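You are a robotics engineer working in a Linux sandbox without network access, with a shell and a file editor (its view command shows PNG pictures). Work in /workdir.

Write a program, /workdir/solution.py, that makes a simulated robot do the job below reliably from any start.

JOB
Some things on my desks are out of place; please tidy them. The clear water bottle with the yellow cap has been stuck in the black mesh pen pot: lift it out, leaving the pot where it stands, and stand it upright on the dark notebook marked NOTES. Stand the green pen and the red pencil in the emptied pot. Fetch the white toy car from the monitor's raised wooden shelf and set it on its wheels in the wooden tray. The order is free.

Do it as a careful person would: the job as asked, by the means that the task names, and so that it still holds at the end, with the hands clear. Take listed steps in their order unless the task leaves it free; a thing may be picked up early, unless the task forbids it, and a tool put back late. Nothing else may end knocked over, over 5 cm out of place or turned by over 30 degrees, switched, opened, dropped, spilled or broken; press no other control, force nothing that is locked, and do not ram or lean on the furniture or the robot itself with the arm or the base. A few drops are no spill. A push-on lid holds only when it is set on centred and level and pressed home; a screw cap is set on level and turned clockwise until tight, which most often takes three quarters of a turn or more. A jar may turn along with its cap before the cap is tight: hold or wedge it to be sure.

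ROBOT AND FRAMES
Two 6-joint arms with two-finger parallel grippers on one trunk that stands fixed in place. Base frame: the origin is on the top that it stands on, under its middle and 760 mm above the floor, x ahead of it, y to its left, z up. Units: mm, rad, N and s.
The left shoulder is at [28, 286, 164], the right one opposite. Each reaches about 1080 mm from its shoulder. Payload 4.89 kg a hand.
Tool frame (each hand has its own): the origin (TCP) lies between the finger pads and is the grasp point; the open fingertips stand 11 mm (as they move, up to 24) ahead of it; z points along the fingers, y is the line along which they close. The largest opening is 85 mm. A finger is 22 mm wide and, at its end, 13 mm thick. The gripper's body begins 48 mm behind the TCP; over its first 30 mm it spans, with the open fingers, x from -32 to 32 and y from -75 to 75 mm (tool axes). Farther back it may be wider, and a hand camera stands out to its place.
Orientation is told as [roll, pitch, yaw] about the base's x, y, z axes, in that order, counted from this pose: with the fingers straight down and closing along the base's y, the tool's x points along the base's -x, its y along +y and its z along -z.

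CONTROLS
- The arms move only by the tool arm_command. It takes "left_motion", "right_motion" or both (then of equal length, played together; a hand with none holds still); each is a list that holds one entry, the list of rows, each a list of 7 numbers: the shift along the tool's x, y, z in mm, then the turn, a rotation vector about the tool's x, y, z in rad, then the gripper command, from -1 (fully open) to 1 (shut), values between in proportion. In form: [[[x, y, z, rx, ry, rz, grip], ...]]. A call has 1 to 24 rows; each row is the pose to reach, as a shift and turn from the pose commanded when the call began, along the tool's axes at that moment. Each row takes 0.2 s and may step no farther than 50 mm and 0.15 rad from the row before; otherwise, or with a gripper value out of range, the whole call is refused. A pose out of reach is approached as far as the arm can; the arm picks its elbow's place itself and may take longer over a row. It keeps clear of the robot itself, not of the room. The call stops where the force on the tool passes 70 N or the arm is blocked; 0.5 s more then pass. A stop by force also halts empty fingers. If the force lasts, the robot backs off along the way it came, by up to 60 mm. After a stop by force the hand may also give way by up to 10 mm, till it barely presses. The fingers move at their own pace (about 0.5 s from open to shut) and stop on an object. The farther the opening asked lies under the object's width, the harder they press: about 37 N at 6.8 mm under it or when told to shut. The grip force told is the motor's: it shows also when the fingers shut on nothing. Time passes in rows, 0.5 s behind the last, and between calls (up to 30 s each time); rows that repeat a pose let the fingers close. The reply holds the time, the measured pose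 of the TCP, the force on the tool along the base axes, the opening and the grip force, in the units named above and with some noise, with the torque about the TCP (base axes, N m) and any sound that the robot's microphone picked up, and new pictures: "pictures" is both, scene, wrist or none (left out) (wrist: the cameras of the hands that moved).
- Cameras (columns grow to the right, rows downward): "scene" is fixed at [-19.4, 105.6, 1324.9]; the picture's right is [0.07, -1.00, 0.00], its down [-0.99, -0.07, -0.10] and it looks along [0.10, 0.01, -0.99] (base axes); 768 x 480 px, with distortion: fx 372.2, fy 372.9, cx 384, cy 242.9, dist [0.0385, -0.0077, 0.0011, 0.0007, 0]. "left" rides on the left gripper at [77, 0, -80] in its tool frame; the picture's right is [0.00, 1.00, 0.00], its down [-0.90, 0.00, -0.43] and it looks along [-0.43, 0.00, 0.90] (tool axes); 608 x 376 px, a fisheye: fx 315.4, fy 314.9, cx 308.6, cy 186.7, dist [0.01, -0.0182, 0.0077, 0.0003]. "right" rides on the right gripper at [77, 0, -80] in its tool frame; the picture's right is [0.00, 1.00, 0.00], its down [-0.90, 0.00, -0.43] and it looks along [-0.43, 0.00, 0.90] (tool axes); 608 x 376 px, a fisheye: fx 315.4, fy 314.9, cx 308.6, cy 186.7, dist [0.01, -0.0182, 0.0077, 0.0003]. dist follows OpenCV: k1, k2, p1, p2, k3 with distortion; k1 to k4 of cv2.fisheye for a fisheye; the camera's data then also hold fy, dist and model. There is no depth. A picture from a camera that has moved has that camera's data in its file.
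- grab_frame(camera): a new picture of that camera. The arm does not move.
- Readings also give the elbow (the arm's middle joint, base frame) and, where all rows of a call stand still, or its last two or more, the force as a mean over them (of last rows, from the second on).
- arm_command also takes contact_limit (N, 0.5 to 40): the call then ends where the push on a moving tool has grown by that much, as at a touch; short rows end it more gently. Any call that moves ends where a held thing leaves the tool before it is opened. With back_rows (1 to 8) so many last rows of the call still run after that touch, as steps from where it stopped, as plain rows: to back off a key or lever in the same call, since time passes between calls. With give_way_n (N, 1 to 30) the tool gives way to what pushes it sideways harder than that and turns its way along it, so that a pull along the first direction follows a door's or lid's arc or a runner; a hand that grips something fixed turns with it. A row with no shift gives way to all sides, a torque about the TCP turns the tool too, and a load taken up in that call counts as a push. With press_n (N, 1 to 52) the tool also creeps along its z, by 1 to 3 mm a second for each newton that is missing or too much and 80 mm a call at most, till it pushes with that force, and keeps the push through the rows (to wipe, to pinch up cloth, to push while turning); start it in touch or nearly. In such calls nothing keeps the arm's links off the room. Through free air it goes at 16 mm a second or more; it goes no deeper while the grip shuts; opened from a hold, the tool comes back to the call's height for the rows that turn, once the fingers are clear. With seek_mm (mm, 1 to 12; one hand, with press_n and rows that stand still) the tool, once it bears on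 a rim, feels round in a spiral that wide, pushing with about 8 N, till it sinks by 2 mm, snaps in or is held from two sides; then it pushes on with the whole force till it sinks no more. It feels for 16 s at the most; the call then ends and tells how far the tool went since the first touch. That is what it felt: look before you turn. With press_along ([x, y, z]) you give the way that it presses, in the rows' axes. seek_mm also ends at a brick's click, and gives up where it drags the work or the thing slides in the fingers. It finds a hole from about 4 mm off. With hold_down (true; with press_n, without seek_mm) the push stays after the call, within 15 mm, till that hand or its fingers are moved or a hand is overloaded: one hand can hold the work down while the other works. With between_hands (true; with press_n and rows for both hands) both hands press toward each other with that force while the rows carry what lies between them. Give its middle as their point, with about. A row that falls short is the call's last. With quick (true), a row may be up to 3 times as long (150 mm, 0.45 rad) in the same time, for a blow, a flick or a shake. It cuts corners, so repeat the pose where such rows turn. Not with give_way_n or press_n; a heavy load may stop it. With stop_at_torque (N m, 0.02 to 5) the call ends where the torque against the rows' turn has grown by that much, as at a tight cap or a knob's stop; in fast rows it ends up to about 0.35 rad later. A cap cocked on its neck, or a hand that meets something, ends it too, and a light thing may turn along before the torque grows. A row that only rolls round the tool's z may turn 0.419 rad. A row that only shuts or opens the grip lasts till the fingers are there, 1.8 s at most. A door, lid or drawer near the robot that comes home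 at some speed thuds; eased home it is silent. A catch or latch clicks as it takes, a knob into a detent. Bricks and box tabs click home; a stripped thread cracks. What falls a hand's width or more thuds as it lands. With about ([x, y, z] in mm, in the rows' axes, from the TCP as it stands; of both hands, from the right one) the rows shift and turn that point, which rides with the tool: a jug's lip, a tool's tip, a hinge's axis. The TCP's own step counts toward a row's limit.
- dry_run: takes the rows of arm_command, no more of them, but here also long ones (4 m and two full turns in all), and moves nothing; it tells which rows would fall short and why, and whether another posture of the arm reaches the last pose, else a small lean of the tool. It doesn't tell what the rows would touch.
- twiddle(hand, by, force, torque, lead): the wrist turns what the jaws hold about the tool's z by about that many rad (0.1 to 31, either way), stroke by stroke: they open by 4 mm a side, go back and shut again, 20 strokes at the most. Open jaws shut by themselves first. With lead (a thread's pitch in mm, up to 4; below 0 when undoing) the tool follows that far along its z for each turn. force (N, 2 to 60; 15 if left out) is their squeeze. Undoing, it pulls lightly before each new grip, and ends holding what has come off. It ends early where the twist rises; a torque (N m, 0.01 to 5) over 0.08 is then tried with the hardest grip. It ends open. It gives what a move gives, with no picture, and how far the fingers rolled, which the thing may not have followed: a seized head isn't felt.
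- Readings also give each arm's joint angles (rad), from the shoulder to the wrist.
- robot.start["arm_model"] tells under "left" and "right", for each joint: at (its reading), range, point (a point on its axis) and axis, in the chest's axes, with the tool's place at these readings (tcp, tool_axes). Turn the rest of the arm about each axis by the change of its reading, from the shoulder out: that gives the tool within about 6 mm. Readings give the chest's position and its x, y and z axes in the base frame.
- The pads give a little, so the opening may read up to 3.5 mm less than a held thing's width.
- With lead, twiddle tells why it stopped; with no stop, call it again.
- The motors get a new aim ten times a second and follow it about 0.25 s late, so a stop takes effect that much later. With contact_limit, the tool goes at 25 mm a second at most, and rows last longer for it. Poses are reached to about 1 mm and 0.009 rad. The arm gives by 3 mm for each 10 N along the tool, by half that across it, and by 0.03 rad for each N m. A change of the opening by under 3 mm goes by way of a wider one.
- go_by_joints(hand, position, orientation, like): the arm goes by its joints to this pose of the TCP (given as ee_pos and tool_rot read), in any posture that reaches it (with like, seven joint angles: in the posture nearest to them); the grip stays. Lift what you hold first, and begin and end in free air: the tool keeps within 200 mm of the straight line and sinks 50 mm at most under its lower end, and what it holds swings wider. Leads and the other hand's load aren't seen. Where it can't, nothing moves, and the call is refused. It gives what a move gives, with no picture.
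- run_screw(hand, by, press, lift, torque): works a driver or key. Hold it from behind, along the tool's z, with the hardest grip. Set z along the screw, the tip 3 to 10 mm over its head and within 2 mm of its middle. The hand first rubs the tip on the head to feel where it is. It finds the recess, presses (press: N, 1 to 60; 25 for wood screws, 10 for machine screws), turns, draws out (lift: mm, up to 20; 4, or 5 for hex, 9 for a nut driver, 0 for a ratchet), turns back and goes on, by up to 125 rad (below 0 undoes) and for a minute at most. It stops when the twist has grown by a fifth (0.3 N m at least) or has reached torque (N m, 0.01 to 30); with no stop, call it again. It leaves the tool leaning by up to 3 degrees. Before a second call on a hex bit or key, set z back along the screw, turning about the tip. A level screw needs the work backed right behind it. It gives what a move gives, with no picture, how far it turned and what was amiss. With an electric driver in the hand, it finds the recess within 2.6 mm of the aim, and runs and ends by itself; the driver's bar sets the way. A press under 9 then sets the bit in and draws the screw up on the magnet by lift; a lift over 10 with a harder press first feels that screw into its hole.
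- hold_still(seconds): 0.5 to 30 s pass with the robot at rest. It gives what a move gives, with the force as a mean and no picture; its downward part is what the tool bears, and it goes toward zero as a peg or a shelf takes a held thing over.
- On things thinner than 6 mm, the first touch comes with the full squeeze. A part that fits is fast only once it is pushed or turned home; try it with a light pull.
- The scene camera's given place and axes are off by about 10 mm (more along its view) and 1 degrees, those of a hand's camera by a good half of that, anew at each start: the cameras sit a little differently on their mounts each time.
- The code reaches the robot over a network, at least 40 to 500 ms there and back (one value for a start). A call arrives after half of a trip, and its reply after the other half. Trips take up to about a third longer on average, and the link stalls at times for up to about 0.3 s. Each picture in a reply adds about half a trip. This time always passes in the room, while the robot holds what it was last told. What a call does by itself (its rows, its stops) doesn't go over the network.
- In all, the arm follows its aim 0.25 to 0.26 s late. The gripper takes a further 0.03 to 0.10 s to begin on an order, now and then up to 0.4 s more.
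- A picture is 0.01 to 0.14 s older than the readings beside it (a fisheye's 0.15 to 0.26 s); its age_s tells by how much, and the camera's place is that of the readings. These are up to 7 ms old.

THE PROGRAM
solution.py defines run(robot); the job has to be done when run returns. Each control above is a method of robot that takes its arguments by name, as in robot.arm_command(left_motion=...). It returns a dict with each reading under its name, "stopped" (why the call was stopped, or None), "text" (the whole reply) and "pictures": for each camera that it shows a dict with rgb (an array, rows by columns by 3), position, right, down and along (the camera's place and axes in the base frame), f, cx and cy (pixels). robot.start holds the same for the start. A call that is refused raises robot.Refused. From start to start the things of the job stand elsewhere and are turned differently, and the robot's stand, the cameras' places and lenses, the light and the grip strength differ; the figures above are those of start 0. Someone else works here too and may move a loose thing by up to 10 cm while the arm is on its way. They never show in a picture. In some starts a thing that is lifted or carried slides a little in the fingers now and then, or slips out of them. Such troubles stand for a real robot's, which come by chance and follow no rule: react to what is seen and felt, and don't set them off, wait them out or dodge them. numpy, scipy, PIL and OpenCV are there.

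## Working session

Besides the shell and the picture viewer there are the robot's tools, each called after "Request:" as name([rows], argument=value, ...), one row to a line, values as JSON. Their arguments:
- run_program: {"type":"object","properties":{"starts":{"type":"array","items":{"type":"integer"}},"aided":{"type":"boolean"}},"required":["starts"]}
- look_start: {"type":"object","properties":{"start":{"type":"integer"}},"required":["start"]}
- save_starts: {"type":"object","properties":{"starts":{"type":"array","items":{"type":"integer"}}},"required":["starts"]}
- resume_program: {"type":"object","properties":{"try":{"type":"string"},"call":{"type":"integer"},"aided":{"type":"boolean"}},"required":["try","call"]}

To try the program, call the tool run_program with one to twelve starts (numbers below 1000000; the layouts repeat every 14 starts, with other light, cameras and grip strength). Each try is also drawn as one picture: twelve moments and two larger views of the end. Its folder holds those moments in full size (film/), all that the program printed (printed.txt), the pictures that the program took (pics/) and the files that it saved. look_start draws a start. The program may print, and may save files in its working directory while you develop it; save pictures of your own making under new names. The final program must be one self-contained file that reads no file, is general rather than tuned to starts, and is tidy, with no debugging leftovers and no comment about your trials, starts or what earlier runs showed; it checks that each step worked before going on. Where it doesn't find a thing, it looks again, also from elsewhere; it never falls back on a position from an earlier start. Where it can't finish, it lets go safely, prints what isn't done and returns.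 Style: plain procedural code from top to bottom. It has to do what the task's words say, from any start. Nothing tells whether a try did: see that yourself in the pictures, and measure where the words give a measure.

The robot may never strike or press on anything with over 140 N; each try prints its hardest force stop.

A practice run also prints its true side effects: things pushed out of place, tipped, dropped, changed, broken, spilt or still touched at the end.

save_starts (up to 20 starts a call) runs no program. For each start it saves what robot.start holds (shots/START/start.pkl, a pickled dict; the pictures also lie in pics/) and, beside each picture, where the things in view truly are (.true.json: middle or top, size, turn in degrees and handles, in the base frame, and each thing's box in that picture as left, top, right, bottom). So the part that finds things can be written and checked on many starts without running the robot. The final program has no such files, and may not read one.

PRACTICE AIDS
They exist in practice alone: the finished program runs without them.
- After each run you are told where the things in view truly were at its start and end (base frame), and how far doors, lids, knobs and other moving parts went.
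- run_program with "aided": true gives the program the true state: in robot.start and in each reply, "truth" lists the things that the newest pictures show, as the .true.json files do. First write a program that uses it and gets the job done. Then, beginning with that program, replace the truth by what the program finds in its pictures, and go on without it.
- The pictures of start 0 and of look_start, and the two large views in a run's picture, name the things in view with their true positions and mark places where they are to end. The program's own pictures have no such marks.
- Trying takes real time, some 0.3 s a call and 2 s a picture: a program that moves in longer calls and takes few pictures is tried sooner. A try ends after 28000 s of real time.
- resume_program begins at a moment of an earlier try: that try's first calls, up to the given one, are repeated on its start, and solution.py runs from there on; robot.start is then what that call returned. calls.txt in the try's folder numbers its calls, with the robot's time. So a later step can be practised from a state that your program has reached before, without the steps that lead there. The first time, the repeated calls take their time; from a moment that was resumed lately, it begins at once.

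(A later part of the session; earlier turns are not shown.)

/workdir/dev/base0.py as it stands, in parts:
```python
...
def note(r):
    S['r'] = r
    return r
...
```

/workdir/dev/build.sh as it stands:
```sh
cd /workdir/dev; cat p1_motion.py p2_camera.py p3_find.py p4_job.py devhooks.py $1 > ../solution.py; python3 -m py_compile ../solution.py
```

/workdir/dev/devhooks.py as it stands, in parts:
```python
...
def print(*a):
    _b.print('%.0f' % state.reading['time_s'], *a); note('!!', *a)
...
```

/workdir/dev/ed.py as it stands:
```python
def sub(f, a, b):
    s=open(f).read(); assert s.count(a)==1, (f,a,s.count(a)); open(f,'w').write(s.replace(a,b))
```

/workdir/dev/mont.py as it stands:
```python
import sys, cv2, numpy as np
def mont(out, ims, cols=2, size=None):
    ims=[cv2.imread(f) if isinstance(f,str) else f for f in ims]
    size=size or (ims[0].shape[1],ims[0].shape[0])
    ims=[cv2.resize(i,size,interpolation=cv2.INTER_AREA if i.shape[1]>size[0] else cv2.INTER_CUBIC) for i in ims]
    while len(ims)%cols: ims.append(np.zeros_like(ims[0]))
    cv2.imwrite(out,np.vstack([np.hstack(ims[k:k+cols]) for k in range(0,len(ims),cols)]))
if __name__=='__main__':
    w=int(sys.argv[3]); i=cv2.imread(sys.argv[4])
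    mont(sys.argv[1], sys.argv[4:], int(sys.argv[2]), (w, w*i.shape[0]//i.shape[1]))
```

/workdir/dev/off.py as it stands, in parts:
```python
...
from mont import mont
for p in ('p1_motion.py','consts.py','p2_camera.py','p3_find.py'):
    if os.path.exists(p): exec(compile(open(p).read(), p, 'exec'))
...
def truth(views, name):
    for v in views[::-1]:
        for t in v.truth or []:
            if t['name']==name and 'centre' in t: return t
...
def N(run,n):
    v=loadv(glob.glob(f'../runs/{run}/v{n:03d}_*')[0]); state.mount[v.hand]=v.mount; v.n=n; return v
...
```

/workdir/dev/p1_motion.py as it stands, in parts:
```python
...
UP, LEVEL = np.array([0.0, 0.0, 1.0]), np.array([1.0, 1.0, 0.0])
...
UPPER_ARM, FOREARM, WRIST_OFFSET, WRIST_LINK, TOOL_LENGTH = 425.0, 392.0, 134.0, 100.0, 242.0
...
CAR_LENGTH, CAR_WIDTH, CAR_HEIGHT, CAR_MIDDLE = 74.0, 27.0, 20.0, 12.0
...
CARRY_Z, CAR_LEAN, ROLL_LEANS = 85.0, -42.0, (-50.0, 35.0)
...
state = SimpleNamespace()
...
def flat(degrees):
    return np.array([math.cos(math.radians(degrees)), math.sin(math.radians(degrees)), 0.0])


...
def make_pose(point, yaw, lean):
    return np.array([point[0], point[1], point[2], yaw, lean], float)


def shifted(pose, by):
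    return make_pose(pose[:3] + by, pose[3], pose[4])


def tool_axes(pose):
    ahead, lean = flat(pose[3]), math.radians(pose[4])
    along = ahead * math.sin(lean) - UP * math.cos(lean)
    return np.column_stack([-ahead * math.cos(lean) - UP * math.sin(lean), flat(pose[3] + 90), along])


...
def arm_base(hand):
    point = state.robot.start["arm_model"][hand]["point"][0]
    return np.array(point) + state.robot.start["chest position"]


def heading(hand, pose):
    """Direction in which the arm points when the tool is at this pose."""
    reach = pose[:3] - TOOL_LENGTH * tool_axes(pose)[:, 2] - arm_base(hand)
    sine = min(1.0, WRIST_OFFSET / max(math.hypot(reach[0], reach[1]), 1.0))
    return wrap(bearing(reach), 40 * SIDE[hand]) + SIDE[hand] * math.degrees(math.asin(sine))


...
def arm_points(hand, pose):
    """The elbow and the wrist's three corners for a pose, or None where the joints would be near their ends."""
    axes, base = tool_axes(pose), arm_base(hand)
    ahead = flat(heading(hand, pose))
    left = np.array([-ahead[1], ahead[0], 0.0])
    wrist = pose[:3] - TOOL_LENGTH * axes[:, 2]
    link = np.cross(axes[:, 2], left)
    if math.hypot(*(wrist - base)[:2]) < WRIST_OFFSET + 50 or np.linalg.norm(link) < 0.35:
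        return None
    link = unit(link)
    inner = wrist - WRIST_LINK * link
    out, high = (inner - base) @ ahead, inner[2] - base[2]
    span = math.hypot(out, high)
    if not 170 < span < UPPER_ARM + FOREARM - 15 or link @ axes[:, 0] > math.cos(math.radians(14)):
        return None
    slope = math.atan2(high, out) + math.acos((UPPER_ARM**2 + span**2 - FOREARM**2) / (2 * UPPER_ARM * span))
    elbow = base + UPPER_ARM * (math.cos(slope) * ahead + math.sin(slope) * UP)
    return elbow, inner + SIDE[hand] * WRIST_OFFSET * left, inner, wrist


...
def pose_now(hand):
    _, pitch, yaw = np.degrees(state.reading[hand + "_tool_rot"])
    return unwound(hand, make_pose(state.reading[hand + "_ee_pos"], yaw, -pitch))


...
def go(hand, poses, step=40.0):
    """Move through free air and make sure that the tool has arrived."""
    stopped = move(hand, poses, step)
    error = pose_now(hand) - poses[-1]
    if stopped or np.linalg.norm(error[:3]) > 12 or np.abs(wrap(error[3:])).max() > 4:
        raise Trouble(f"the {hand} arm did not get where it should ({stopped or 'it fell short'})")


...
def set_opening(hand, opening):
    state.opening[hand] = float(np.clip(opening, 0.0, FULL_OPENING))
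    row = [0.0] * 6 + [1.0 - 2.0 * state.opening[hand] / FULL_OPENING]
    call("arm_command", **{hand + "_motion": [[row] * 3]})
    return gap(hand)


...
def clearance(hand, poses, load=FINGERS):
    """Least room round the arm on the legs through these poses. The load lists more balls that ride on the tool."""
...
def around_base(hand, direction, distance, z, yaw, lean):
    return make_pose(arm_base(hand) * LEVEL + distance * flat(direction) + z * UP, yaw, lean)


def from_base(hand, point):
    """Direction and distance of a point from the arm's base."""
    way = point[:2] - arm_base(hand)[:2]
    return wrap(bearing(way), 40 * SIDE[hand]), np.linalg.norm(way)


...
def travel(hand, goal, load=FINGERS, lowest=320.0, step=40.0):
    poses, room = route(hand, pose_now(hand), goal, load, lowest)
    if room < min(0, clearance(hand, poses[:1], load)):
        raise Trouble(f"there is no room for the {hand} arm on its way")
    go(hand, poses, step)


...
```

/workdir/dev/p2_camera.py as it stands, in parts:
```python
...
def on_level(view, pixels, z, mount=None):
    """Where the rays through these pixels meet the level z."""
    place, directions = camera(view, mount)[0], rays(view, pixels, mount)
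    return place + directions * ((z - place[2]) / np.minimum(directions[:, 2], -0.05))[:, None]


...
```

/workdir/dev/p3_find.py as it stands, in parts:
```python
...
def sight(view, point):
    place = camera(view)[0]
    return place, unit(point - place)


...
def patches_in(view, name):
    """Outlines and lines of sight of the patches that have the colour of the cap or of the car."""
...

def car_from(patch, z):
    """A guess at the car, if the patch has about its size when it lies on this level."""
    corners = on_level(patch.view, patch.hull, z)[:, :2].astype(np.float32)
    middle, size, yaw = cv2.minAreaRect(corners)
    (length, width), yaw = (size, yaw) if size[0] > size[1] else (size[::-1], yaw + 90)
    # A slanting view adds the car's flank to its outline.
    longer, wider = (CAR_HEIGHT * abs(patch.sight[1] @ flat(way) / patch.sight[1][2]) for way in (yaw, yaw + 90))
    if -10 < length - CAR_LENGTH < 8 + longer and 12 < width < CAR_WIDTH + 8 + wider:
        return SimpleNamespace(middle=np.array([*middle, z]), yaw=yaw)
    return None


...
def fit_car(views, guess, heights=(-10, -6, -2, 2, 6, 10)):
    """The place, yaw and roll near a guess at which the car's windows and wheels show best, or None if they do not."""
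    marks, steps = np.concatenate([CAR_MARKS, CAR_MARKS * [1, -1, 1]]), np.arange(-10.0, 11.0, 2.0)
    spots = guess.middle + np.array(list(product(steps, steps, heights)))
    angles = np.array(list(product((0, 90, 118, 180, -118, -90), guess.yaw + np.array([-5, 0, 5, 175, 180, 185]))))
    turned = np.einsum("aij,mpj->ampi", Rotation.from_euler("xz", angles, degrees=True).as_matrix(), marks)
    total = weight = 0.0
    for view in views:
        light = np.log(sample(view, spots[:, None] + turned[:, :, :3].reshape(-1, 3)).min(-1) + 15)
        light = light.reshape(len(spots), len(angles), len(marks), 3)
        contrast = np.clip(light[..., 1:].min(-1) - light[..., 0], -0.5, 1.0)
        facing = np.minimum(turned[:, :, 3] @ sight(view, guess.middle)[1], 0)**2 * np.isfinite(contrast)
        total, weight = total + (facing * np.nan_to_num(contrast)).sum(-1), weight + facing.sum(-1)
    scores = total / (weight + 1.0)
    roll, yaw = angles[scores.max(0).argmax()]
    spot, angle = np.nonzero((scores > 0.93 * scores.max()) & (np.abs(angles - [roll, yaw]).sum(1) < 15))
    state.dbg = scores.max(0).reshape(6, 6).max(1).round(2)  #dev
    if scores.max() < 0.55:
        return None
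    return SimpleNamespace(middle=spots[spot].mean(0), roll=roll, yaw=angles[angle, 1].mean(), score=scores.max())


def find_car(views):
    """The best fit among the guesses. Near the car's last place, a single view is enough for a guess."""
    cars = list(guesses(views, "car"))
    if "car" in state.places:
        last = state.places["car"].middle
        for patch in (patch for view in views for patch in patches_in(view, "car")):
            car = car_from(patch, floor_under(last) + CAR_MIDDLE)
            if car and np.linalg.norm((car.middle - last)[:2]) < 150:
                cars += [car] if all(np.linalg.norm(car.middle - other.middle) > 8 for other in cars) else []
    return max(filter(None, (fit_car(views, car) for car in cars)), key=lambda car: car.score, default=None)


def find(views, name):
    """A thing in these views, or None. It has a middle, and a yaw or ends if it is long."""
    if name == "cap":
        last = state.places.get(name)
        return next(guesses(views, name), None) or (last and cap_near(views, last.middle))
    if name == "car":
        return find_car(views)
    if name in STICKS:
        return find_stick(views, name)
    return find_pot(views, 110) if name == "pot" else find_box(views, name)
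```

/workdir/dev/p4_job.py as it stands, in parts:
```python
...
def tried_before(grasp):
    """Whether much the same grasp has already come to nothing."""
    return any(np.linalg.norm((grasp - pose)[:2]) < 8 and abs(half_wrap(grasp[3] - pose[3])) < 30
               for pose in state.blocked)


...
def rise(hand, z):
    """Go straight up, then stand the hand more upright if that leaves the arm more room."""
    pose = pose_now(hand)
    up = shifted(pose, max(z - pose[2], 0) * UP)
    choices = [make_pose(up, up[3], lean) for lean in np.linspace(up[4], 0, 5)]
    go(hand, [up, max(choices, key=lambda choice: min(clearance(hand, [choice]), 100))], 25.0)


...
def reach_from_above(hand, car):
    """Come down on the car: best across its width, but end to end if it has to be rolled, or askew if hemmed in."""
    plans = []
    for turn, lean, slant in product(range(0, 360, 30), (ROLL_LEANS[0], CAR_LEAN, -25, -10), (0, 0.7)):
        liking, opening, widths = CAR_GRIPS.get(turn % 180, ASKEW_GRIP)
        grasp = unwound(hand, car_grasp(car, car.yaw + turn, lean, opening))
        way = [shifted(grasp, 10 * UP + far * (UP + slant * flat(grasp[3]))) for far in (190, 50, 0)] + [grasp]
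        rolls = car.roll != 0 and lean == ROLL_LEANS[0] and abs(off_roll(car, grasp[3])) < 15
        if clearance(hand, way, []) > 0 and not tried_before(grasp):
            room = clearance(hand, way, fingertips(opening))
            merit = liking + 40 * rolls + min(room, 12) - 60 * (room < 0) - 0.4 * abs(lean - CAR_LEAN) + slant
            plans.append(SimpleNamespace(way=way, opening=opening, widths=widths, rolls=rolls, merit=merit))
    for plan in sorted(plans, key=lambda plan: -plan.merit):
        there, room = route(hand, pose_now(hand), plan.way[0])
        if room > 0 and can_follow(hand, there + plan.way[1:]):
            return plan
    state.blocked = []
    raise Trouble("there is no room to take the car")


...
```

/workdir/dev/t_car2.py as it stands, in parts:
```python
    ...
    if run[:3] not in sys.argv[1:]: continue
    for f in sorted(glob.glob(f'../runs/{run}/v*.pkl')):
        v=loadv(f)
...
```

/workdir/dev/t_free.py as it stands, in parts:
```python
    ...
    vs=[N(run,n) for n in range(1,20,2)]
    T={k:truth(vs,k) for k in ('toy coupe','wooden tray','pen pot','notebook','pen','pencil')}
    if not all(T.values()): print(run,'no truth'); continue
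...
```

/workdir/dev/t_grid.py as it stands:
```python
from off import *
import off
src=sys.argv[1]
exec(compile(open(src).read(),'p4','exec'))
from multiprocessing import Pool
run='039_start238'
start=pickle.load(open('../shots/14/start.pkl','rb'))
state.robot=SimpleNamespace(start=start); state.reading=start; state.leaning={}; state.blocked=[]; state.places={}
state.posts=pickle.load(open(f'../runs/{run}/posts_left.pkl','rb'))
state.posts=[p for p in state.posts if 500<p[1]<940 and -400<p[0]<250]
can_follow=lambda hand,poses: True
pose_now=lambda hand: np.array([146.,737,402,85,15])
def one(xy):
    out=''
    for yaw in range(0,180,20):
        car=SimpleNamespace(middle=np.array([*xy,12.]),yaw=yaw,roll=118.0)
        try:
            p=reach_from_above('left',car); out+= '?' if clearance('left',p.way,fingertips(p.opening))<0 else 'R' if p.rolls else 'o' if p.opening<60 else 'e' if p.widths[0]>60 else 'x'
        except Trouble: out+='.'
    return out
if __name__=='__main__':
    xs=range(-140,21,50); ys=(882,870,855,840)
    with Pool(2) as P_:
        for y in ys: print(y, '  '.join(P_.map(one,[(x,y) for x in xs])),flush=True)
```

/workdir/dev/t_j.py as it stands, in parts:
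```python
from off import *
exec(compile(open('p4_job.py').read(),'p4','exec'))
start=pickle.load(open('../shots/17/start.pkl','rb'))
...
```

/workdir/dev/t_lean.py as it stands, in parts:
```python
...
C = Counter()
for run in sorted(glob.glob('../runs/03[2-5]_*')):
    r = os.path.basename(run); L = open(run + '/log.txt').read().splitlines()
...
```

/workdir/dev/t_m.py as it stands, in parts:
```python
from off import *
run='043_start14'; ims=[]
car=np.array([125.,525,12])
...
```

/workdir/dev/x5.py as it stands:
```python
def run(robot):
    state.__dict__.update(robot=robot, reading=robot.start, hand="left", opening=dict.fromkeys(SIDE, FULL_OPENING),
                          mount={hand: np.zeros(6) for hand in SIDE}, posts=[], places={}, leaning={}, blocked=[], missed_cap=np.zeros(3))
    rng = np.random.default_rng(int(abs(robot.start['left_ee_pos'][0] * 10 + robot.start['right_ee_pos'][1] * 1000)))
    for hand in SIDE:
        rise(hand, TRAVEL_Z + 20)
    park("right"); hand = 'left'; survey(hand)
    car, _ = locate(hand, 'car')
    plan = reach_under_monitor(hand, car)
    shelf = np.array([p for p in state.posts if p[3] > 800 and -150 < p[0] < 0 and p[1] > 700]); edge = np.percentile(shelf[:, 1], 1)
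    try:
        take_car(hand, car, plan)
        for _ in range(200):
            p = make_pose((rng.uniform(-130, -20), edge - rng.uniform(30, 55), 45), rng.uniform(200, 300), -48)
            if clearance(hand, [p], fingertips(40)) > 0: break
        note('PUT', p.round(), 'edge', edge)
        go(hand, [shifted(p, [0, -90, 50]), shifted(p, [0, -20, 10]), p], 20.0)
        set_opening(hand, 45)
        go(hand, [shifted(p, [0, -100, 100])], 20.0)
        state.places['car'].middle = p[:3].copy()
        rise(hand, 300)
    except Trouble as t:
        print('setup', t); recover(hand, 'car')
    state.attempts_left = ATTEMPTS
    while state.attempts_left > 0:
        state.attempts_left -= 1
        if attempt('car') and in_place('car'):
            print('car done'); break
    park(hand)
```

View /workdir/dev/v.png

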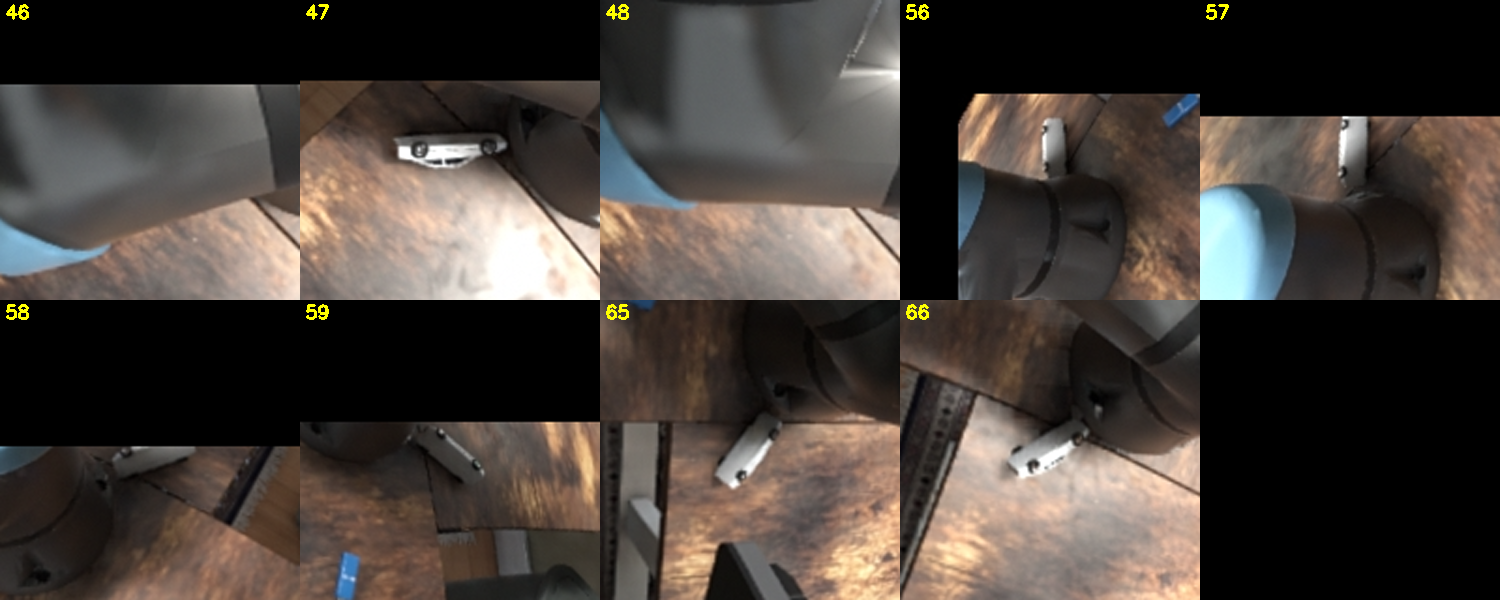

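```bash
cd /workdir/dev; cat > t_m2.py <<'EOF'
from off import *
for run,car,ns in (('043_start14',np.array([125.,525,12]),(47,56,65,66)),('040_start238',np.array([22.,-65,12]),(59,60,61,63,64,65,75))):
  for n in ns:
    v=N(run,n); out=[]
    for p in patches_in(v,'car'):
        c=on_level(v,p.hull,12)
        if np.linalg.norm(c.mean(0)-car)<60:
            m,s,y=cv2.minAreaRect(c[:,:2].astype(np.float32)); y=y if s[0]>s[1] else y+90
            longer, wider = (CAR_HEIGHT * abs(p.sight[1] @ flat(way) / p.sight[1][2]) for way in (y, y + 90))
            g=SimpleNamespace(middle=np.array([*m,12.]),yaw=y); f=fit_car([v],g)
            out.append('%.0fx%.0f(+%.0f,%.0f) d%.0f fit %s'%(max(s),min(s),longer,wider,np.linalg.norm(m-car[:2]),f and '%.2f'%f.score))
    print(n,out)
EOF
python3 t_m2.py
```

```text
47 ['52x14(+4,4) d10 fit 0.69', '56x16(+4,4) d9 fit 0.68']
56 ['49x26(+15,20) d22 fit None', '54x32(+14,20) d20 fit None', '143x72(+25,1) d59 fit None', '165x74(+26,1) d65 fit None']
65 ['52x15(+3,10) d11 fit 0.58', '56x25(+3,10) d9 fit 0.58', '59x29(+3,10) d9 fit 0.58', '58x33(+2,10) d10 fit 0.63', '60x34(+2,10) d9 fit 0.65']
66 ['52x14(+6,3) d10 fit 0.57', '126x48(+8,1) d34 fit None', '270x99(+9,1) d51 fit None', '276x177(+8,1) d68 fit None']
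59 ['34x8(+9,1) d5 fit 0.70', '56x14(+8,2) d5 fit 0.71', '59x20(+8,2) d5 fit 0.71', '62x24(+8,2) d6 fit 0.71']
60 ['34x7(+4,5) d3 fit 0.60']
61 ['36x10(+4,0) d4 fit 0.73', '39x15(+4,0) d5 fit 0.73', '53x29(+6,2) d48 fit None']
63 ['61x25(+12,17) d17 fit None', '65x48(+13,16) d14 fit None', '67x59(+13,16) d16 fit None', '79x64(+14,14) d20 fit None']
64 ['60x17(+16,5) d3 fit None', '76x23(+18,6) d48 fit None', '128x58(+16,8) d32 fit None', '131x60(+15,8) d32 fit None', '151x74(+17,2) d39 fit None']
65 ['58x19(+9,3) d5 fit None']
75 ['72x18(+16,0) d7 fit None', '80x25(+16,7) d54 fit None', '128x60(+16,5) d35 fit None', '135x64(+16,5) d35 fit None', '119x80(+15,7) d28 fit None']
```

```bash
cd /workdir/dev; cat > t_fp.py <<'EOF'
from off import *
import off
src=open('p3_find.py').read().replace('-10 < length - CAR_LENGTH','-24 < length - CAR_LENGTH').replace('scores.max() < 0.55','scores.max() < 0.3')
exec(compile(src,'p3','exec'))
state.places={}
rows=[]
runs=sorted(glob.glob('../runs/03[2-5]_*'))[:16]+glob.glob('../runs/040_*')+glob.glob('../runs/043_*')
for run in runs:
    run=os.path.basename(run); fs=sorted(glob.glob(f'../runs/{run}/v*.pkl'))
    if not fs: continue
    last=None; seen=set()
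    for f in fs:
        n=int(os.path.basename(f)[1:4]); v=N(run,n); t=truth([v],'toy coupe')
        if t: last=np.array(t['centre'],float)
        key=tuple((v.tool[0]/40).round())+(tuple(last) if t else ())
        if v.tag not in ('locate','survey') or key in seen or n<13 and False: continue
        seen.add(key)
        if v.tag=='survey': state.mount[v.hand]=N(run,21).mount if v.hand=='left' else v.mount
        cars=[]
        for p in patches_in(v,'car'):
            c=car_from(p,12.)
            if c and all(np.linalg.norm(c.middle-o.middle)>8 for o in cars): cars.append(c)
        for c in cars:
            r=fit_car([v],c)
            true=t is not None and np.linalg.norm((c.middle-last)[:2])<25 and last[2]<60
            rows.append((run,n,true,r.score if r else 0,c.middle[:2].round(),r and r.roll))
    print(run,len(rows),flush=True)
pickle.dump(rows,open('fp.pkl','wb'))
T=np.array([r[3] for r in rows if r[2]]); F=np.array([r[3] for r in rows if not r[2]])
print('true',len(T),np.percentile(T,[0,5,10,25,50]).round(2),'false',len(F),np.percentile(F,[50,90,95,99,100]).round(2))
for r in sorted((r for r in rows if not r[2]),key=lambda r:-r[3])[:20]: print(r)
EOF
export OMP_NUM_THREADS=1; time timeout 560 python3 t_fp.py | tail -23
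```

```text
032_start100 273
032_start101 484
032_start102 728
032_start103 918
032_start104 1113
real	9m20.018s
user	8m46.095s
sys	0m55.301s
```

```bash
cd /workdir/dev; sed -i "s#runs=sorted(glob.glob('../runs/03\[2-5\]_\*'))\[:16\]+.*#runs=glob.glob('../runs/040_*')+sorted(glob.glob('../runs/043_*'))+sorted(glob.glob('../runs/03[2-5]_*'))[:16:4]#" t_fp.py; export OMP_NUM_THREADS=1; nohup python3 t_fp.py > fp.log 2>&1 &
sleep 570; cat fp.log
```

```text
040_start238 368
043_start14 682
043_start17 828
043_start19 985
043_start22 1131
032_start100 1404
```

```bash
cd /workdir/dev; sleep 300; tail -22 fp.log
```

```text
033_start112 2126
true 119 [0.   0.32 0.44 0.61 0.7 ] false 2007 [0.   0.36 0.4  0.45 0.61]
('043_start22', 30, np.False_, np.float64(0.6111776749996596), array([-224.,  921.]), np.float64(118.0))
('033_start112', 27, np.False_, np.float64(0.6089602829132023), array([ 319., -330.]), np.float64(0.0))
('033_start112', 3, np.False_, np.float64(0.5492623371662285), array([395.,  31.]), np.float64(90.0))
('043_start14', 62, np.False_, np.float64(0.5437126202422222), array([ 326., -320.]), np.float64(0.0))
('040_start238', 104, np.False_, np.float64(0.5363389463969366), array([ 325., -318.]), np.float64(0.0))
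('043_start14', 41, np.False_, np.float64(0.5331688621218549), array([-180.,  924.]), np.float64(-118.0))
('033_start112', 21, np.False_, np.float64(0.5312127810756984), array([ 320., -330.]), np.float64(0.0))
('043_start14', 50, np.False_, np.float64(0.5130329022659985), array([-192.,  905.]), np.float64(118.0))
('033_start112', 40, np.False_, np.float64(0.49533512715142325), array([392., -19.]), np.float64(90.0))
('033_start112', 48, np.False_, np.float64(0.4949895615100512), array([390., -16.]), np.float64(-118.0))
('043_start22', 20, np.False_, np.float64(0.49326221652437285), array([-227.,  898.]), np.float64(0.0))
('032_start100', 21, np.False_, np.float64(0.48830797255629876), array([ 360., -336.]), np.float64(-90.0))
('033_start112', 54, np.False_, np.float64(0.48621817683155294), array([ 626., -312.]), np.float64(180.0))
('043_start19', 36, np.False_, np.float64(0.4855098808654447), array([547., 491.]), np.float64(-118.0))
('043_start14', 5, np.False_, np.float64(0.4768681996177832), array([ 341., -328.]), np.float64(118.0))
('033_start112', 40, np.False_, np.float64(0.47453256367062985), array([646., 246.]), np.float64(0.0))
('040_start238', 13, np.False_, np.float64(0.4719315898097712), array([-190.,  909.]), np.float64(118.0))
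('033_start112', 20, np.False_, np.float64(0.46216791451316425), array([-188.,  899.]), np.float64(0.0))
('032_start100', 36, np.False_, np.float64(0.45929030896822626), array([390., -13.]), np.float64(180.0))
('043_start14', 56, np.False_, np.float64(0.4551950808087798), array([ 345., -454.]), np.float64(-118.0))
```

```bash
cd /workdir/dev; grep -n "BASE_RADIUS" p*.py; python3 - <<'EOF'
from ed import sub
sub('p3_find.py','''def car_from(patch, z):
    """A guess at the car, if the patch has about its size when it lies on this level."""''','''def car_from(patch, z, shorter=10):
    """A guess at the car, if the patch has about its size when it lies on this level."""''')
sub('p3_find.py','if -10 < length - CAR_LENGTH','if -shorter < length - CAR_LENGTH')
sub('p3_find.py','''    return max(filter(None, (fit_car(views, car) for car in cars)), key=lambda car: car.score, default=None)
''','''    return max(filter(None, (fit_car(views, car) for car in cars)), key=lambda car: car.score, default=None)


def glimpse_car(views):
    """The car on the desk if one view alone shows it very plainly. Its wheels may cut its white patch short."""
    cars = [(view, car_from(patch, CAR_MIDDLE, 24)) for view in views for patch in patches_in(view, "car")]
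    fits = [fit_car([view], car, [-1]) for view, car in cars if car]
    return max((fit for fit in fits if fit and fit.score > 0.65), key=lambda fit: fit.score, default=None)
''')
sub('p3_find.py','        return find_car(views)\n','        return find_car(views) or glimpse_car(views[-2:])\n')
sub('p1_motion.py','''    axes, base = tool_axes(pose), arm_base(hand)
    ahead = flat(heading(hand, pose))
''','''    axes, base, direction = tool_axes(pose), arm_base(hand), heading(hand, pose)
    ahead = flat(direction)
''')
sub('p1_motion.py','''    if math.hypot(*(wrist - base)[:2]) < WRIST_OFFSET + 50 or np.linalg.norm(link) < 0.35:
''','''    if abs(direction) > 167 or math.hypot(*(wrist - base)[:2]) < WRIST_OFFSET + 50 or np.linalg.norm(link) < 0.35:
''')
sub('p4_job.py','-25, -10), (0, 0.7)):','-25, -10), (0, 0.4)):')
sub('p4_job.py','''        if clearance(hand, way, []) > 0 and not tried_before(grasp):
            room''','''        # The last stretch goes by feel, so it may be tight.
        if not tried_before(grasp) and clearance(hand, way, []) > -12 and clearance(hand, way[:2], []) > 0:
            room''')
sub('p4_job.py','''    """Go straight up, then stand the hand more upright if that leaves the arm more room."""''','''    """Go straight up, then stand the hand as upright as there is room for."""''')
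sub('p4_job.py','''np.linspace(up[4], 0, 5)]
    go(hand, [up, max(choices, key=lambda choice: min(clearance(hand, [choice]), 100))], 25.0)''','''np.linspace(0, up[4], 5)]
    go(hand, [up, max(choices, key=lambda choice: min(clearance(hand, [up, choice]), 40))], 25.0)''')
sub('x5.py','[0, -100, 100]','[25, -50, 100]')
EOF
cat > t_gl.py <<'EOF'
from off import *
state.places={}
for run,ns in (('043_start14',range(47,68)),('040_start238',range(60,80))):
    t=time.time(); out=[]
    for n in ns:
        f=glimpse_car([N(run,n)])
        if f: out.append((n,f.middle.round().tolist(),round(f.yaw),f.roll,round(f.score,2)))
    print(run,out,'%.1fs per view'%((time.time()-t)/len(ns)))
EOF
export OMP_NUM_THREADS=1; python3 t_gl.py;  time python3 t_grid.py p4_job.py
```

```text
p1_motion.py:27:BASE_RADIUS = 80.0
p3_find.py:185:    posts = np.array([*obstacles(), *[(*arm_base(hand)[:2], BASE_RADIUS, 0) for hand in SIDE]])
043_start14 [(65, [128.0, 526.0, 11.0], 52, np.float64(-118.0), np.float64(0.66))] 0.7s per view
040_start238 [] 0.5s per view
882 ?????????  ?????????  ?.?????.?  ?????????
870 ?????????  ?x??o??x?  ?????????  ?.??.??.?
855 ?????????  exxooxxxe  ??x??x??e  x??o??x??
840 xexxx?oxx  exoooxxoe  xxooxxxoe  xxooxxxox
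real	1m7.401s
user	2m6.812s
sys	0m1.573s
```

```bash
cd /workdir/dev; sed -i 's/fits = \[fit_car(\[view\], car, \[-1\]) for view/fits = [fit_car([view], car, (-7, -1, 5)) for view/' p3_find.py; export OMP_NUM_THREADS=1; python3 t_gl.py; sh build.sh x5.py
```

```text
043_start14 [(47, [123.0, 528.0, 12.0], 230, np.float64(90.0), np.float64(0.67)), (65, [129.0, 525.0, 14.0], 52, np.float64(-118.0), np.float64(0.66))] 1.6s per view
040_start238 [] 1.3s per view
```

Request:
run_program(starts=[14,17,22,18], aided=true)

```text
start 14: the program ran to its end; ended at 307 s after 142 calls; force stops 0; side effects: none; picture: runs/044_start14/film.png
truly, at the start (base frame, mm): water bottle middle [400.0, 0.0, 111.0], turned 0.0 degrees; notebook middle [440.0, -160.0, 7.0], turned -88.0 degrees; pen middle [108.0, 7.0, 5.0], turned -103.0 degrees; pen pot top [400.0, 0.0, 4.0], turned 0.0 degrees; pencil middle [122.0, -89.0, 4.0], turned 1.0 degrees; toy coupe middle [-53.0, 947.0, 167.0], turned 4.0 degrees; wooden tray top [530.0, 60.0, 6.0], turned 90.0 degrees; spray bottle trigger middle [563.0, -279.0, 226.0], turned to -0.0 degrees (shut 0.0, open 20.0); spray bottle middle [600.0, -277.0, 135.0], turned 0.0 degrees; capo jaw middle [526.0, -310.0, 6.0], turned to -0.0 degrees (shut 0.0, open 25.0); power strip switch middle [652.0, 215.0, 40.0], turned to 12.0 degrees (shut -12.0, open 12.0); guitar capo middle [512.0, -312.0, 6.0], turned 100.0 degrees; water dish middle [590.0, -400.0, 20.0], turned 0.0 degrees; lid middle [400.0, 0.0, 214.0], turned 0.0 degrees; wooden tray middle [530.0, 60.0, 23.0], turned 90.0 degrees; patch lead middle [408.0, -375.0, 11.0]
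truly, at the end (base frame, mm): water bottle middle [400.0, 0.0, 111.0], turned 0.0 degrees; notebook middle [440.0, -160.0, 7.0], turned -88.0 degrees; pen middle [108.0, 7.0, 5.0], turned -103.0 degrees; pencil middle [122.0, -89.0, 4.0], turned 1.0 degrees; toy coupe middle [528.0, 63.0, 18.0], turned 176.0 degrees; wooden tray top [530.0, 60.0, 6.0], turned 90.0 degrees; studio speaker middle [97.0, 1036.0, 247.0], turned -17.0 degrees
truly, parts that move: spray bottle trigger turns from 0 (shut) to 20 (open) degrees: -0 at the start, -0 to -0 on the way, -0 at the end; capo jaw turns from 0 (shut) to 25 (open) degrees: -0 at the start, -0 to -0 on the way, -0 at the end; power strip switch turns from -12 (shut) to 12 (open) degrees: 12 at the start, 12 to 12 on the way, 12 at the end; tempo dial turns from 0 (shut) to 270 (open) degrees: 67.5 at the start, 67.5 to 67.5 on the way, 67.5 at the end; metronome switch turns from -12 (shut) to 12 (open) degrees: -12 at the start, -12 to -12 on the way, -12 at the end; drive gain knob turns from 0 (shut) to 270 (open) degrees: 135 at the start, 135 to 135 on the way, 135 at the end; drive pedal footswitch slides from 0 (shut) to 2 (open) mm: -0 at the start, -0 to -0 on the way, -0 at the end; drive tone knob turns from 0 (shut) to 270 (open) degrees: 135 at the start, 135 to 135 on the way, 135 at the end
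168 setup the left arm did not get where it should (it fell short)
295 car done

start 17: the program ran to its end; ended at 316 s after 136 calls; force stops 0; side effects: none; picture: runs/044_start17/film.png
truly, at the start (base frame, mm): water bottle middle [400.0, 0.0, 111.0], turned 0.0 degrees; notebook middle [440.0, -160.0, 7.0], turned -88.0 degrees; pen middle [162.0, -219.0, 5.0], turned 34.0 degrees; pen pot top [400.0, 0.0, 4.0], turned 0.0 degrees; pencil middle [154.0, 33.0, 4.0], turned 66.0 degrees; toy coupe middle [-53.0, 947.0, 167.0], turned 4.0 degrees; wooden tray top [530.0, 60.0, 6.0], turned 90.0 degrees; spray bottle trigger middle [563.0, -270.0, 225.0], turned to -0.0 degrees (shut 0.0, open 20.0); lid middle [400.0, 0.0, 214.0], turned 0.0 degrees; spray bottle middle [600.0, -270.0, 135.0], turned 0.0 degrees; wooden tray middle [530.0, 60.0, 23.0], turned 90.0 degrees; water dish middle [590.0, -400.0, 20.0], turned 0.0 degrees; capo jaw middle [526.0, -310.0, 6.0], turned to -0.0 degrees (shut 0.0, open 25.0); power strip switch middle [652.0, 215.0, 40.0], turned to 12.0 degrees (shut -12.0, open 12.0); guitar capo middle [512.0, -312.0, 6.0], turned 100.0 degrees; pen pot middle [400.0, 0.0, 49.0], turned 0.0 degrees
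truly, at the end (base frame, mm): water bottle middle [400.0, 0.0, 111.0], turned 0.0 degrees; notebook middle [440.0, -160.0, 7.0], turned -88.0 degrees; pen middle [162.0, -219.0, 5.0], turned 34.0 degrees; pencil middle [154.0, 33.0, 4.0], turned 66.0 degrees; toy coupe middle [523.0, 62.0, 18.0], turned 178.0 degrees; wooden tray top [530.0, 60.0, 6.0], turned 90.0 degrees; microphone middle [320.0, 1090.0, 529.0], turned 0.0 degrees; microphone boom middle [672.0, 1027.0, 504.0], turned to -0.1 degrees (shut 0.0, open 40.0); studio speaker middle [97.0, 1036.0, 247.0], turned -17.0 degrees
truly, parts that move: spray bottle trigger turns from 0 (shut) to 20 (open) degrees: -0 at the start, -0 to -0 on the way, -0 at the end; capo jaw turns from 0 (shut) to 25 (open) degrees: -0 at the start, -0 to -0 on the way, -0 at the end; power strip switch turns from -12 (shut) to 12 (open) degrees: 12 at the start, 12 to 12 on the way, 12 at the end; tempo dial turns from 0 (shut) to 270 (open) degrees: 67.5 at the start, 67.5 to 67.5 on the way, 67.5 at the end; metronome switch turns from -12 (shut) to 12 (open) degrees: -12 at the start, -12 to -12 on the way, -12 at the end; drive gain knob turns from 0 (shut) to 270 (open) degrees: 135 at the start, 135 to 135 on the way, 135 at the end; drive pedal footswitch slides from 0 (shut) to 2 (open) mm: -0 at the start, -0 to -0 on the way, -0 at the end; drive tone knob turns from 0 (shut) to 270 (open) degrees: 135 at the start, 135 to 135 on the way, 135 at the end
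305 car done

start 22: the program ran to its end; ended at 313 s after 167 calls; force stops 0; side effects: none; picture: runs/044_start22/film.png
truly, at the start (base frame, mm): water bottle middle [350.0, 0.0, 111.0], turned 0.0 degrees; notebook middle [390.0, -160.0, 7.0], turned -88.0 degrees; pen middle [61.0, 133.0, 5.0], turned 17.0 degrees; pen pot top [350.0, 0.0, 4.0], turned 0.0 degrees; pencil middle [219.0, -89.0, 4.0], turned 91.0 degrees; toy coupe middle [-103.0, 947.0, 167.0], turned 4.0 degrees; wooden tray top [480.0, 60.0, 6.0], turned 90.0 degrees; spray bottle trigger middle [513.0, -270.0, 225.0], turned to -0.0 degrees (shut 0.0, open 20.0); spray bottle middle [550.0, -270.0, 135.0], turned 0.0 degrees; water dish middle [540.0, -400.0, 20.0], turned 0.0 degrees; power strip switch middle [602.0, 215.0, 40.0], turned to 12.0 degrees (shut -12.0, open 12.0); capo jaw middle [476.0, -310.0, 6.0], turned to -0.0 degrees (shut 0.0, open 25.0); guitar capo middle [462.0, -312.0, 6.0], turned 100.0 degrees; lid middle [350.0, 0.0, 214.0], turned 0.0 degrees; crumpled paper ball middle [499.0, -520.0, 16.0]; wooden tray middle [480.0, 60.0, 23.0], turned 90.0 degrees
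truly, at the end (base frame, mm): water bottle middle [350.0, 0.0, 111.0], turned 0.0 degrees; notebook middle [390.0, -160.0, 7.0], turned -88.0 degrees; pen middle [61.0, 133.0, 5.0], turned 17.0 degrees; pencil middle [219.0, -89.0, 4.0], turned 91.0 degrees; toy coupe middle [475.0, 61.0, 18.0], turned 175.0 degrees; wooden tray top [480.0, 60.0, 6.0], turned 90.0 degrees; microphone middle [270.0, 1090.0, 529.0], turned 0.0 degrees; microphone boom middle [622.0, 1027.0, 504.0], turned to -0.1 degrees (shut 0.0, open 40.0); studio speaker middle [47.0, 1036.0, 247.0], turned -17.0 degrees
truly, parts that move: spray bottle trigger turns from 0 (shut) to 20 (open) degrees: -0 at the start, -0 to -0 on the way, -0 at the end; power strip switch turns from -12 (shut) to 12 (open) degrees: 12 at the start, 12 to 12 on the way, 12 at the end; capo jaw turns from 0 (shut) to 25 (open) degrees: -0 at the start, -0 to -0 on the way, -0 at the end; drive gain knob turns from 0 (shut) to 270 (open) degrees: 135 at the start, 135 to 135 on the way, 135 at the end; drive pedal footswitch slides from 0 (shut) to 2 (open) mm: -0 at the start, -0 to -0 on the way, -0 at the end; drive tone knob turns from 0 (shut) to 270 (open) degrees: 135 at the start, 135 to 135 on the way, 135 at the end; tempo dial turns from 0 (shut) to 270 (open) degrees: 67.5 at the start, 67.5 to 67.5 on the way, 67.5 at the end; metronome switch turns from -12 (shut) to 12 (open) degrees: -12 at the start, -12 to -12 on the way, -12 at the end
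217 car into the tray: the left arm did not get where it should (stopped in row 1 (left hand): the held thing left the tool; the commanded pose is now the measured one)
301 car done

start 18: the program ran to its end; ended at 431 s after 186 calls; force stops 0; side effects: none; picture: runs/044_start18/film.png
truly, at the start (base frame, mm): water bottle middle [350.0, 50.0, 111.0], turned 0.0 degrees; notebook middle [390.0, -110.0, 7.0], turned -88.0 degrees; pen middle [112.0, 219.0, 5.0], turned -50.0 degrees; pen pot top [350.0, 50.0, 4.0], turned 0.0 degrees; pencil middle [120.0, -111.0, 4.0], turned 132.0 degrees; toy coupe middle [-103.0, 997.0, 167.0], turned 4.0 degrees; wooden tray top [480.0, 110.0, 6.0], turned 90.0 degrees; spray bottle trigger middle [513.0, -220.0, 225.0], turned to -0.0 degrees (shut 0.0, open 20.0); spray bottle middle [550.0, -220.0, 135.0], turned 0.0 degrees; power strip switch middle [602.0, 265.0, 40.0], turned to 12.0 degrees (shut -12.0, open 12.0); lid middle [350.0, 50.0, 214.0], turned 0.0 degrees; guitar string box middle [491.0, 468.0, 12.0], turned -81.0 degrees; capo jaw middle [476.0, -260.0, 6.0], turned to -0.0 degrees (shut 0.0, open 25.0); bass string box middle [495.0, 468.0, 4.0], turned -90.0 degrees; guitar capo middle [462.0, -262.0, 6.0], turned 100.0 degrees; aa battery middle [451.0, 364.0, 7.0], turned 20.0 degrees
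truly, at the end (base frame, mm): water bottle middle [350.0, 50.0, 111.0], turned 0.0 degrees; notebook middle [390.0, -110.0, 7.0], turned -88.0 degrees; pen middle [112.0, 219.0, 5.0], turned -50.0 degrees; pen pot top [350.0, 50.0, 4.0], turned 0.0 degrees; pencil middle [120.0, -111.0, 4.0], turned 132.0 degrees; toy coupe middle [482.0, 114.0, 18.0], turned -1.0 degrees; wooden tray top [480.0, 110.0, 6.0], turned 90.0 degrees; microphone middle [270.0, 1140.0, 529.0], turned 0.0 degrees
truly, parts that move: spray bottle trigger turns from 0 (shut) to 20 (open) degrees: -0 at the start, -0 to -0 on the way, -0 at the end; power strip switch turns from -12 (shut) to 12 (open) degrees: 12 at the start, 12 to 12 on the way, 12 at the end; capo jaw turns from 0 (shut) to 25 (open) degrees: -0 at the start, -0 to -0 on the way, -0 at the end; tempo dial turns from 0 (shut) to 270 (open) degrees: 67.5 at the start, 67.5 to 67.5 on the way, 67.5 at the end; drive gain knob turns from 0 (shut) to 270 (open) degrees: 135 at the start, 135 to 135 on the way, 135 at the end; drive tone knob turns from 0 (shut) to 270 (open) degrees: 135 at the start, 135 to 135 on the way, 135 at the end; drive pedal footswitch slides from 0 (shut) to 2 (open) mm: -0 at the start, -0 to -0 on the way, -0 at the end; echo time knob turns from 0 (shut) to 270 (open) degrees: 135 at the start, 135 to 135 on the way, 135 at the end
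186 setup the left arm did not get where it should (it fell short)
299 car into the tray: the left arm did not get where it should (stopped in row 4 (left hand): the held thing left the tool; the commanded pose is now the measured one)
418 car done
```

```bash
cd /workdir/runs; for s in 14 17 22 18; do echo == $s; sed -n '/PUT/,$p' 044_start$s/log.txt | grep -v "find tray\|fit_car" | cut -c1-150 | head -24; done
```

```text
== 14
87 165.4 PUT [-122.  838.   45.  257.  -48.] edge 890.0
88 167.5 !! setup the left arm did not get where it should (it fell short)
88 167.5 route [-80. 787. 258. 212. -42.] z 258.0 room -inf
93 186.1 set_opening 52.0 52.7 [-56.  948.  183.8 211.4 -42. ]
110 226.7 find car 28-29 [-56.8 949.6 165.7] err [-1.8  1.6 -1.3] yaw 34 (32.0) roll 0.0 (tilt 0) 0.65 
111 231.1 set_opening 80.0 80.3 [ 32.4 758.2 400.5  94.9  10.1]
121 252.0 stop stopped in row 22 (left hand): the force on the tool changed by as muc [-60.6, 947.8, 172.5] [-0.5, -0.5, 0.3]
123 254.9 set_opening 0 26.9 [-59.5 947.5 183.2 213.8 -42.1]
131 281.1 stop stopped in row 18 (left hand): the force on the tool changed by as muc [530.8, 62.0, 36.4] [-0.1, -0.2, -0.1]
133 283.8 set_opening 54.9 54.8 [531.   63.2  37.7   0.1 -41.8]
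140 295.2 find car 33-34 [530.3  63.   15.2] err [ 2.3  0.  -2.8] yaw 177 (176.0) roll 0.0 (tilt 0) 0.88 
140 295.2 !! car done
== 17
86 178.4 PUT [-82. 850.  45. 249. -48.] edge 890.0
88 183.8 set_opening 45 44.8 [-82.7 849.8  44.5 248.9 -48. ]
90 188.8 route [582. 104. 320. -24. -10.] z 320.0 room 9.0
105 230.5 find car 28-29 [-92.3 866.    5.7] err [-3.3  2.  -6.3] yaw 60 (58.0) roll 0.0 (tilt 0) 0.81 
106 230.5 reach_from_above [-94. 863.  22. 240. -42.] 55.0 False -60
107 239.1 set_opening 55.0 54.9 [146.3 738.9 399.1  85.   15.1]
115 260.1 stop stopped in row 20 (left hand): the force on the tool changed by as muc [-92.3, 859.5, 22.3] [0.2, -0.6, 1.9]
117 263.1 set_opening 0 26.9 [-92.1 859.1  26.8 240.5 -42.1]
125 289.6 stop stopped in row 19 (left hand): the force on the tool changed by as muc [528.6, 62.4, 32.9] [0.2, -0.7, 1.2]
127 292.6 set_opening 54.9 54.7 [528.9  62.4  33.8  -0.2 -42.1]
134 304.6 find car 32-33 [523.3  61.4  16.5] err [ 0.3 -0.6 -1.5] yaw 178 (178.0) roll 0.0 (tilt 0) 0.89 
134 304.6 !! car done
== 22
87 137.5 PUT [-121.  857.   45.  244.  -48.] edge 890.0
89 141.7 set_opening 45 44.7 [-121.2  858.2   47.7  243.4  -48. ]
91 146.1 route [533. 103. 320. -26. -10.] z 320.0 room 6.0
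106 181.5 find car 28-29 [-121.   862.3    9.7] err [-1.  -0.7 -2.3] yaw 66 (63.0) roll 0.0 (tilt 0) 0.80 
107 181.5 reach_from_above [-123.  859.   22.  246.  -42.] 55.0 False 12
108 188.7 set_opening 55.0 54.9 [146.6 738.1 401.   85.   15. ]
116 206.5 stop stopped in row 20 (left hand): the force on the tool changed by as muc [-123.1, 856.8, 22.4] [0.1, 0.3, 0.6]
118 208.7 set_opening 0 27.2 [-123.2  857.    26.5  245.8  -41.8]
122 217.1 stop stopped in row 1 (left hand): the held thing left the tool; the comman [18.2, 631.6, 83.6] [1.1, -0.7, -0.1]
122 217.1 !! car into the tray: the left arm did not get where it should (stopped in row 1 (left hand): the held thing left the tool; the commanded po
123 218.6 set_opening 25.0 24.9 [ 17.7 631.2  83.5  97.9 -41.9]
138 249.1 find car 34-35 [-27.9 643.6  11.7] err [ 0.1 -0.4 -0.3] yaw 290 (-70.0) roll 0.0 (tilt 0) 0.74 
139 249.1 reach_from_above [-29. 647.  22. 110. -42.] 55.0 False 22
140 255.7 set_opening 55.0 55.2 [ 34.1 697.2 321.9 139.2 -10. ]
147 267.9 stop stopped in row 18 (left hand): the force on the tool changed by as muc [-30.3, 648.7, 22.3] [0.3, -0.3, 1.6]
149 270.1 set_opening 0 27.0 [-30.2 648.6  26.1 109.7 -42. ]
156 289.1 stop stopped in row 17 (left hand): the force on the tool changed by as muc [480.7, 61.1, 37.5] [1.0, -0.6, -1.0]
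158 291.3 set_opening 55.0 55.4 [480.6  60.9  38.3   0.2 -42.1]
165 300.9 find car 38-39 [476.5  59.3  14.7] err [ 1.5 -1.7 -3.3] yaw 175 (175.0) roll 0.0 (tilt 0) 0.87 
165 300.9 !! car done
== 18
93 183.3 PUT [-26. 895.  45. 273. -48.] edge 948.3
94 185.7 !! setup the left arm did not get where it should (it fell short)
99 205.0 set_opening 51.8 51.7 [-107.   996.2  183.3  216.   -41.8]
116 245.6 find car 30-31 None 
119 253.2 find car 30-32 None 
122 260.4 find car 30-33 [-111.9  995.3  166.2] err [-1.9  2.3 -0.8] yaw 37 (36.0) roll 0.0 (tilt 0) 0.63 
123 266.3 set_opening 80.0 80.5 [-80.6 719.8 399.1  95.2  15. ]
134 289.2 stop stopped in row 21 (left hand): the force on the tool changed by as muc [-116.2, 990.5, 172.6] [0.1, -0.4, 0.6]
136 292.4 set_opening 0 26.6 [-116.   989.7  182.5  217.3  -42.4]
139 299.0 stop stopped in row 4 (left hand): the held thing left the tool; the comman [-111.1, 801.7, 85.4] [0.3, -0.6, -0.3]
139 299.0 !! car into the tray: the left arm did not get where it should (stopped in row 4 (left hand): the held thing left the tool; the commanded po
140 300.8 set_opening 25.0 24.6 [-111.   801.8   85.4  200.3  -42.1]
155 342.6 find car 39-40 [-86.7 764.8   9.9] err [-0.7  0.8 -2.1] yaw 15 (14.0) roll 0.0 (tilt 0) 0.75 
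156 342.6 reach_from_above [-83. 766.  22.  15. -42.] 55.0 False 22
157 354.3 set_opening 55.0 54.7 [-83.4 772.4 319.5 133.2 -10. ]
165 374.8 stop stopped in row 20 (left hand): the force on the tool changed by as muc [-89.1, 764.5, 22.3] [-0.9, -0.9, -0.1]
167 377.8 set_opening 0 26.8 [-88.8 764.7  26.4  14.3 -41.8]
175 402.7 stop stopped in row 18 (left hand): the force on the tool changed by as muc [478.7, 113.2, 34.1] [0.4, 0.0, -0.5]
177 405.6 set_opening 54.8 55.5 [478.9 113.3  34.9   0.  -42.2]
184 417.8 find car 43-44 [481.5 114.5  13.7] err [-0.5  0.5 -4.3] yaw 359 (-1.0) roll 0.0 (tilt 0) 0.86 
184 417.8 !! car done
```

```bash
cd /workdir/dev; python3 - <<'EOF'
s=open('x5.py').read()
a=s.index('        for _ in range(200):'); b=s.index("        state.places['car'].middle = p[:3].copy()")
s=s[:a]+'''        pen = TRUTH['pen']['centre']; key = round(pen[0])
        base = arm_base(hand)
        if key in SCEN:
            kind, a, b, yaw, z = SCEN[key]
        note('PUT', kind, a, b, yaw, z, 'edge', edge)
        if kind == 'shelf':
            p = make_pose((a, edge - b, z), yaw, -45)
            go(hand, [make_pose((a, edge - 140, 110), 170, -42), make_pose((a, edge - 140, 110), yaw, -45), shifted(p, [0, -20, 10]), p], 25.0)
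            out = [0, -70, 100]
        else:
            d = from_base(hand, pose_now(hand))[0]
            arc = [(d, 260), (70, 180), (45, 165), (20, 180)]
            if kind == 'base':
                go(hand, [around_base(hand, way, far, CARRY_Z, way, -42) for way, far in [(d, 260), (a, 190)]], 25.0)
                p = around_base(hand, a, b, z, yaw, -45)
            else:
                go(hand, [around_base(hand, way, far, CARRY_Z, way, -42) for way, far in arc], 25.0)
                p = make_pose((a, b, z), yaw, -42)
                travel(hand, shifted(p, 60 * UP + 60 * flat(yaw)), lowest=110.0)
            go(hand, [shifted(p, 20 * UP + 20 * flat(yaw)), p], 10.0)
            out = 80 * flat(yaw) + 100 * UP
        set_opening(hand, 45)
        go(hand, [shifted(p, out)], 20.0)
'''+s[b:]
s='''
SCEN = {108: ('base', 58, 128, 58, 50), 162: ('mast', 40, -80, -60, 45), 61: ('shelf', -110, 45, -15, 50), 135: ('base', 100, 130, 130, 60), 112: ('shelf', -60, 38, -50, 70)}
'''+s
open('x6.py','w').write(s)
EOF
sh build.sh x6.py
```

```text
(no output)
```

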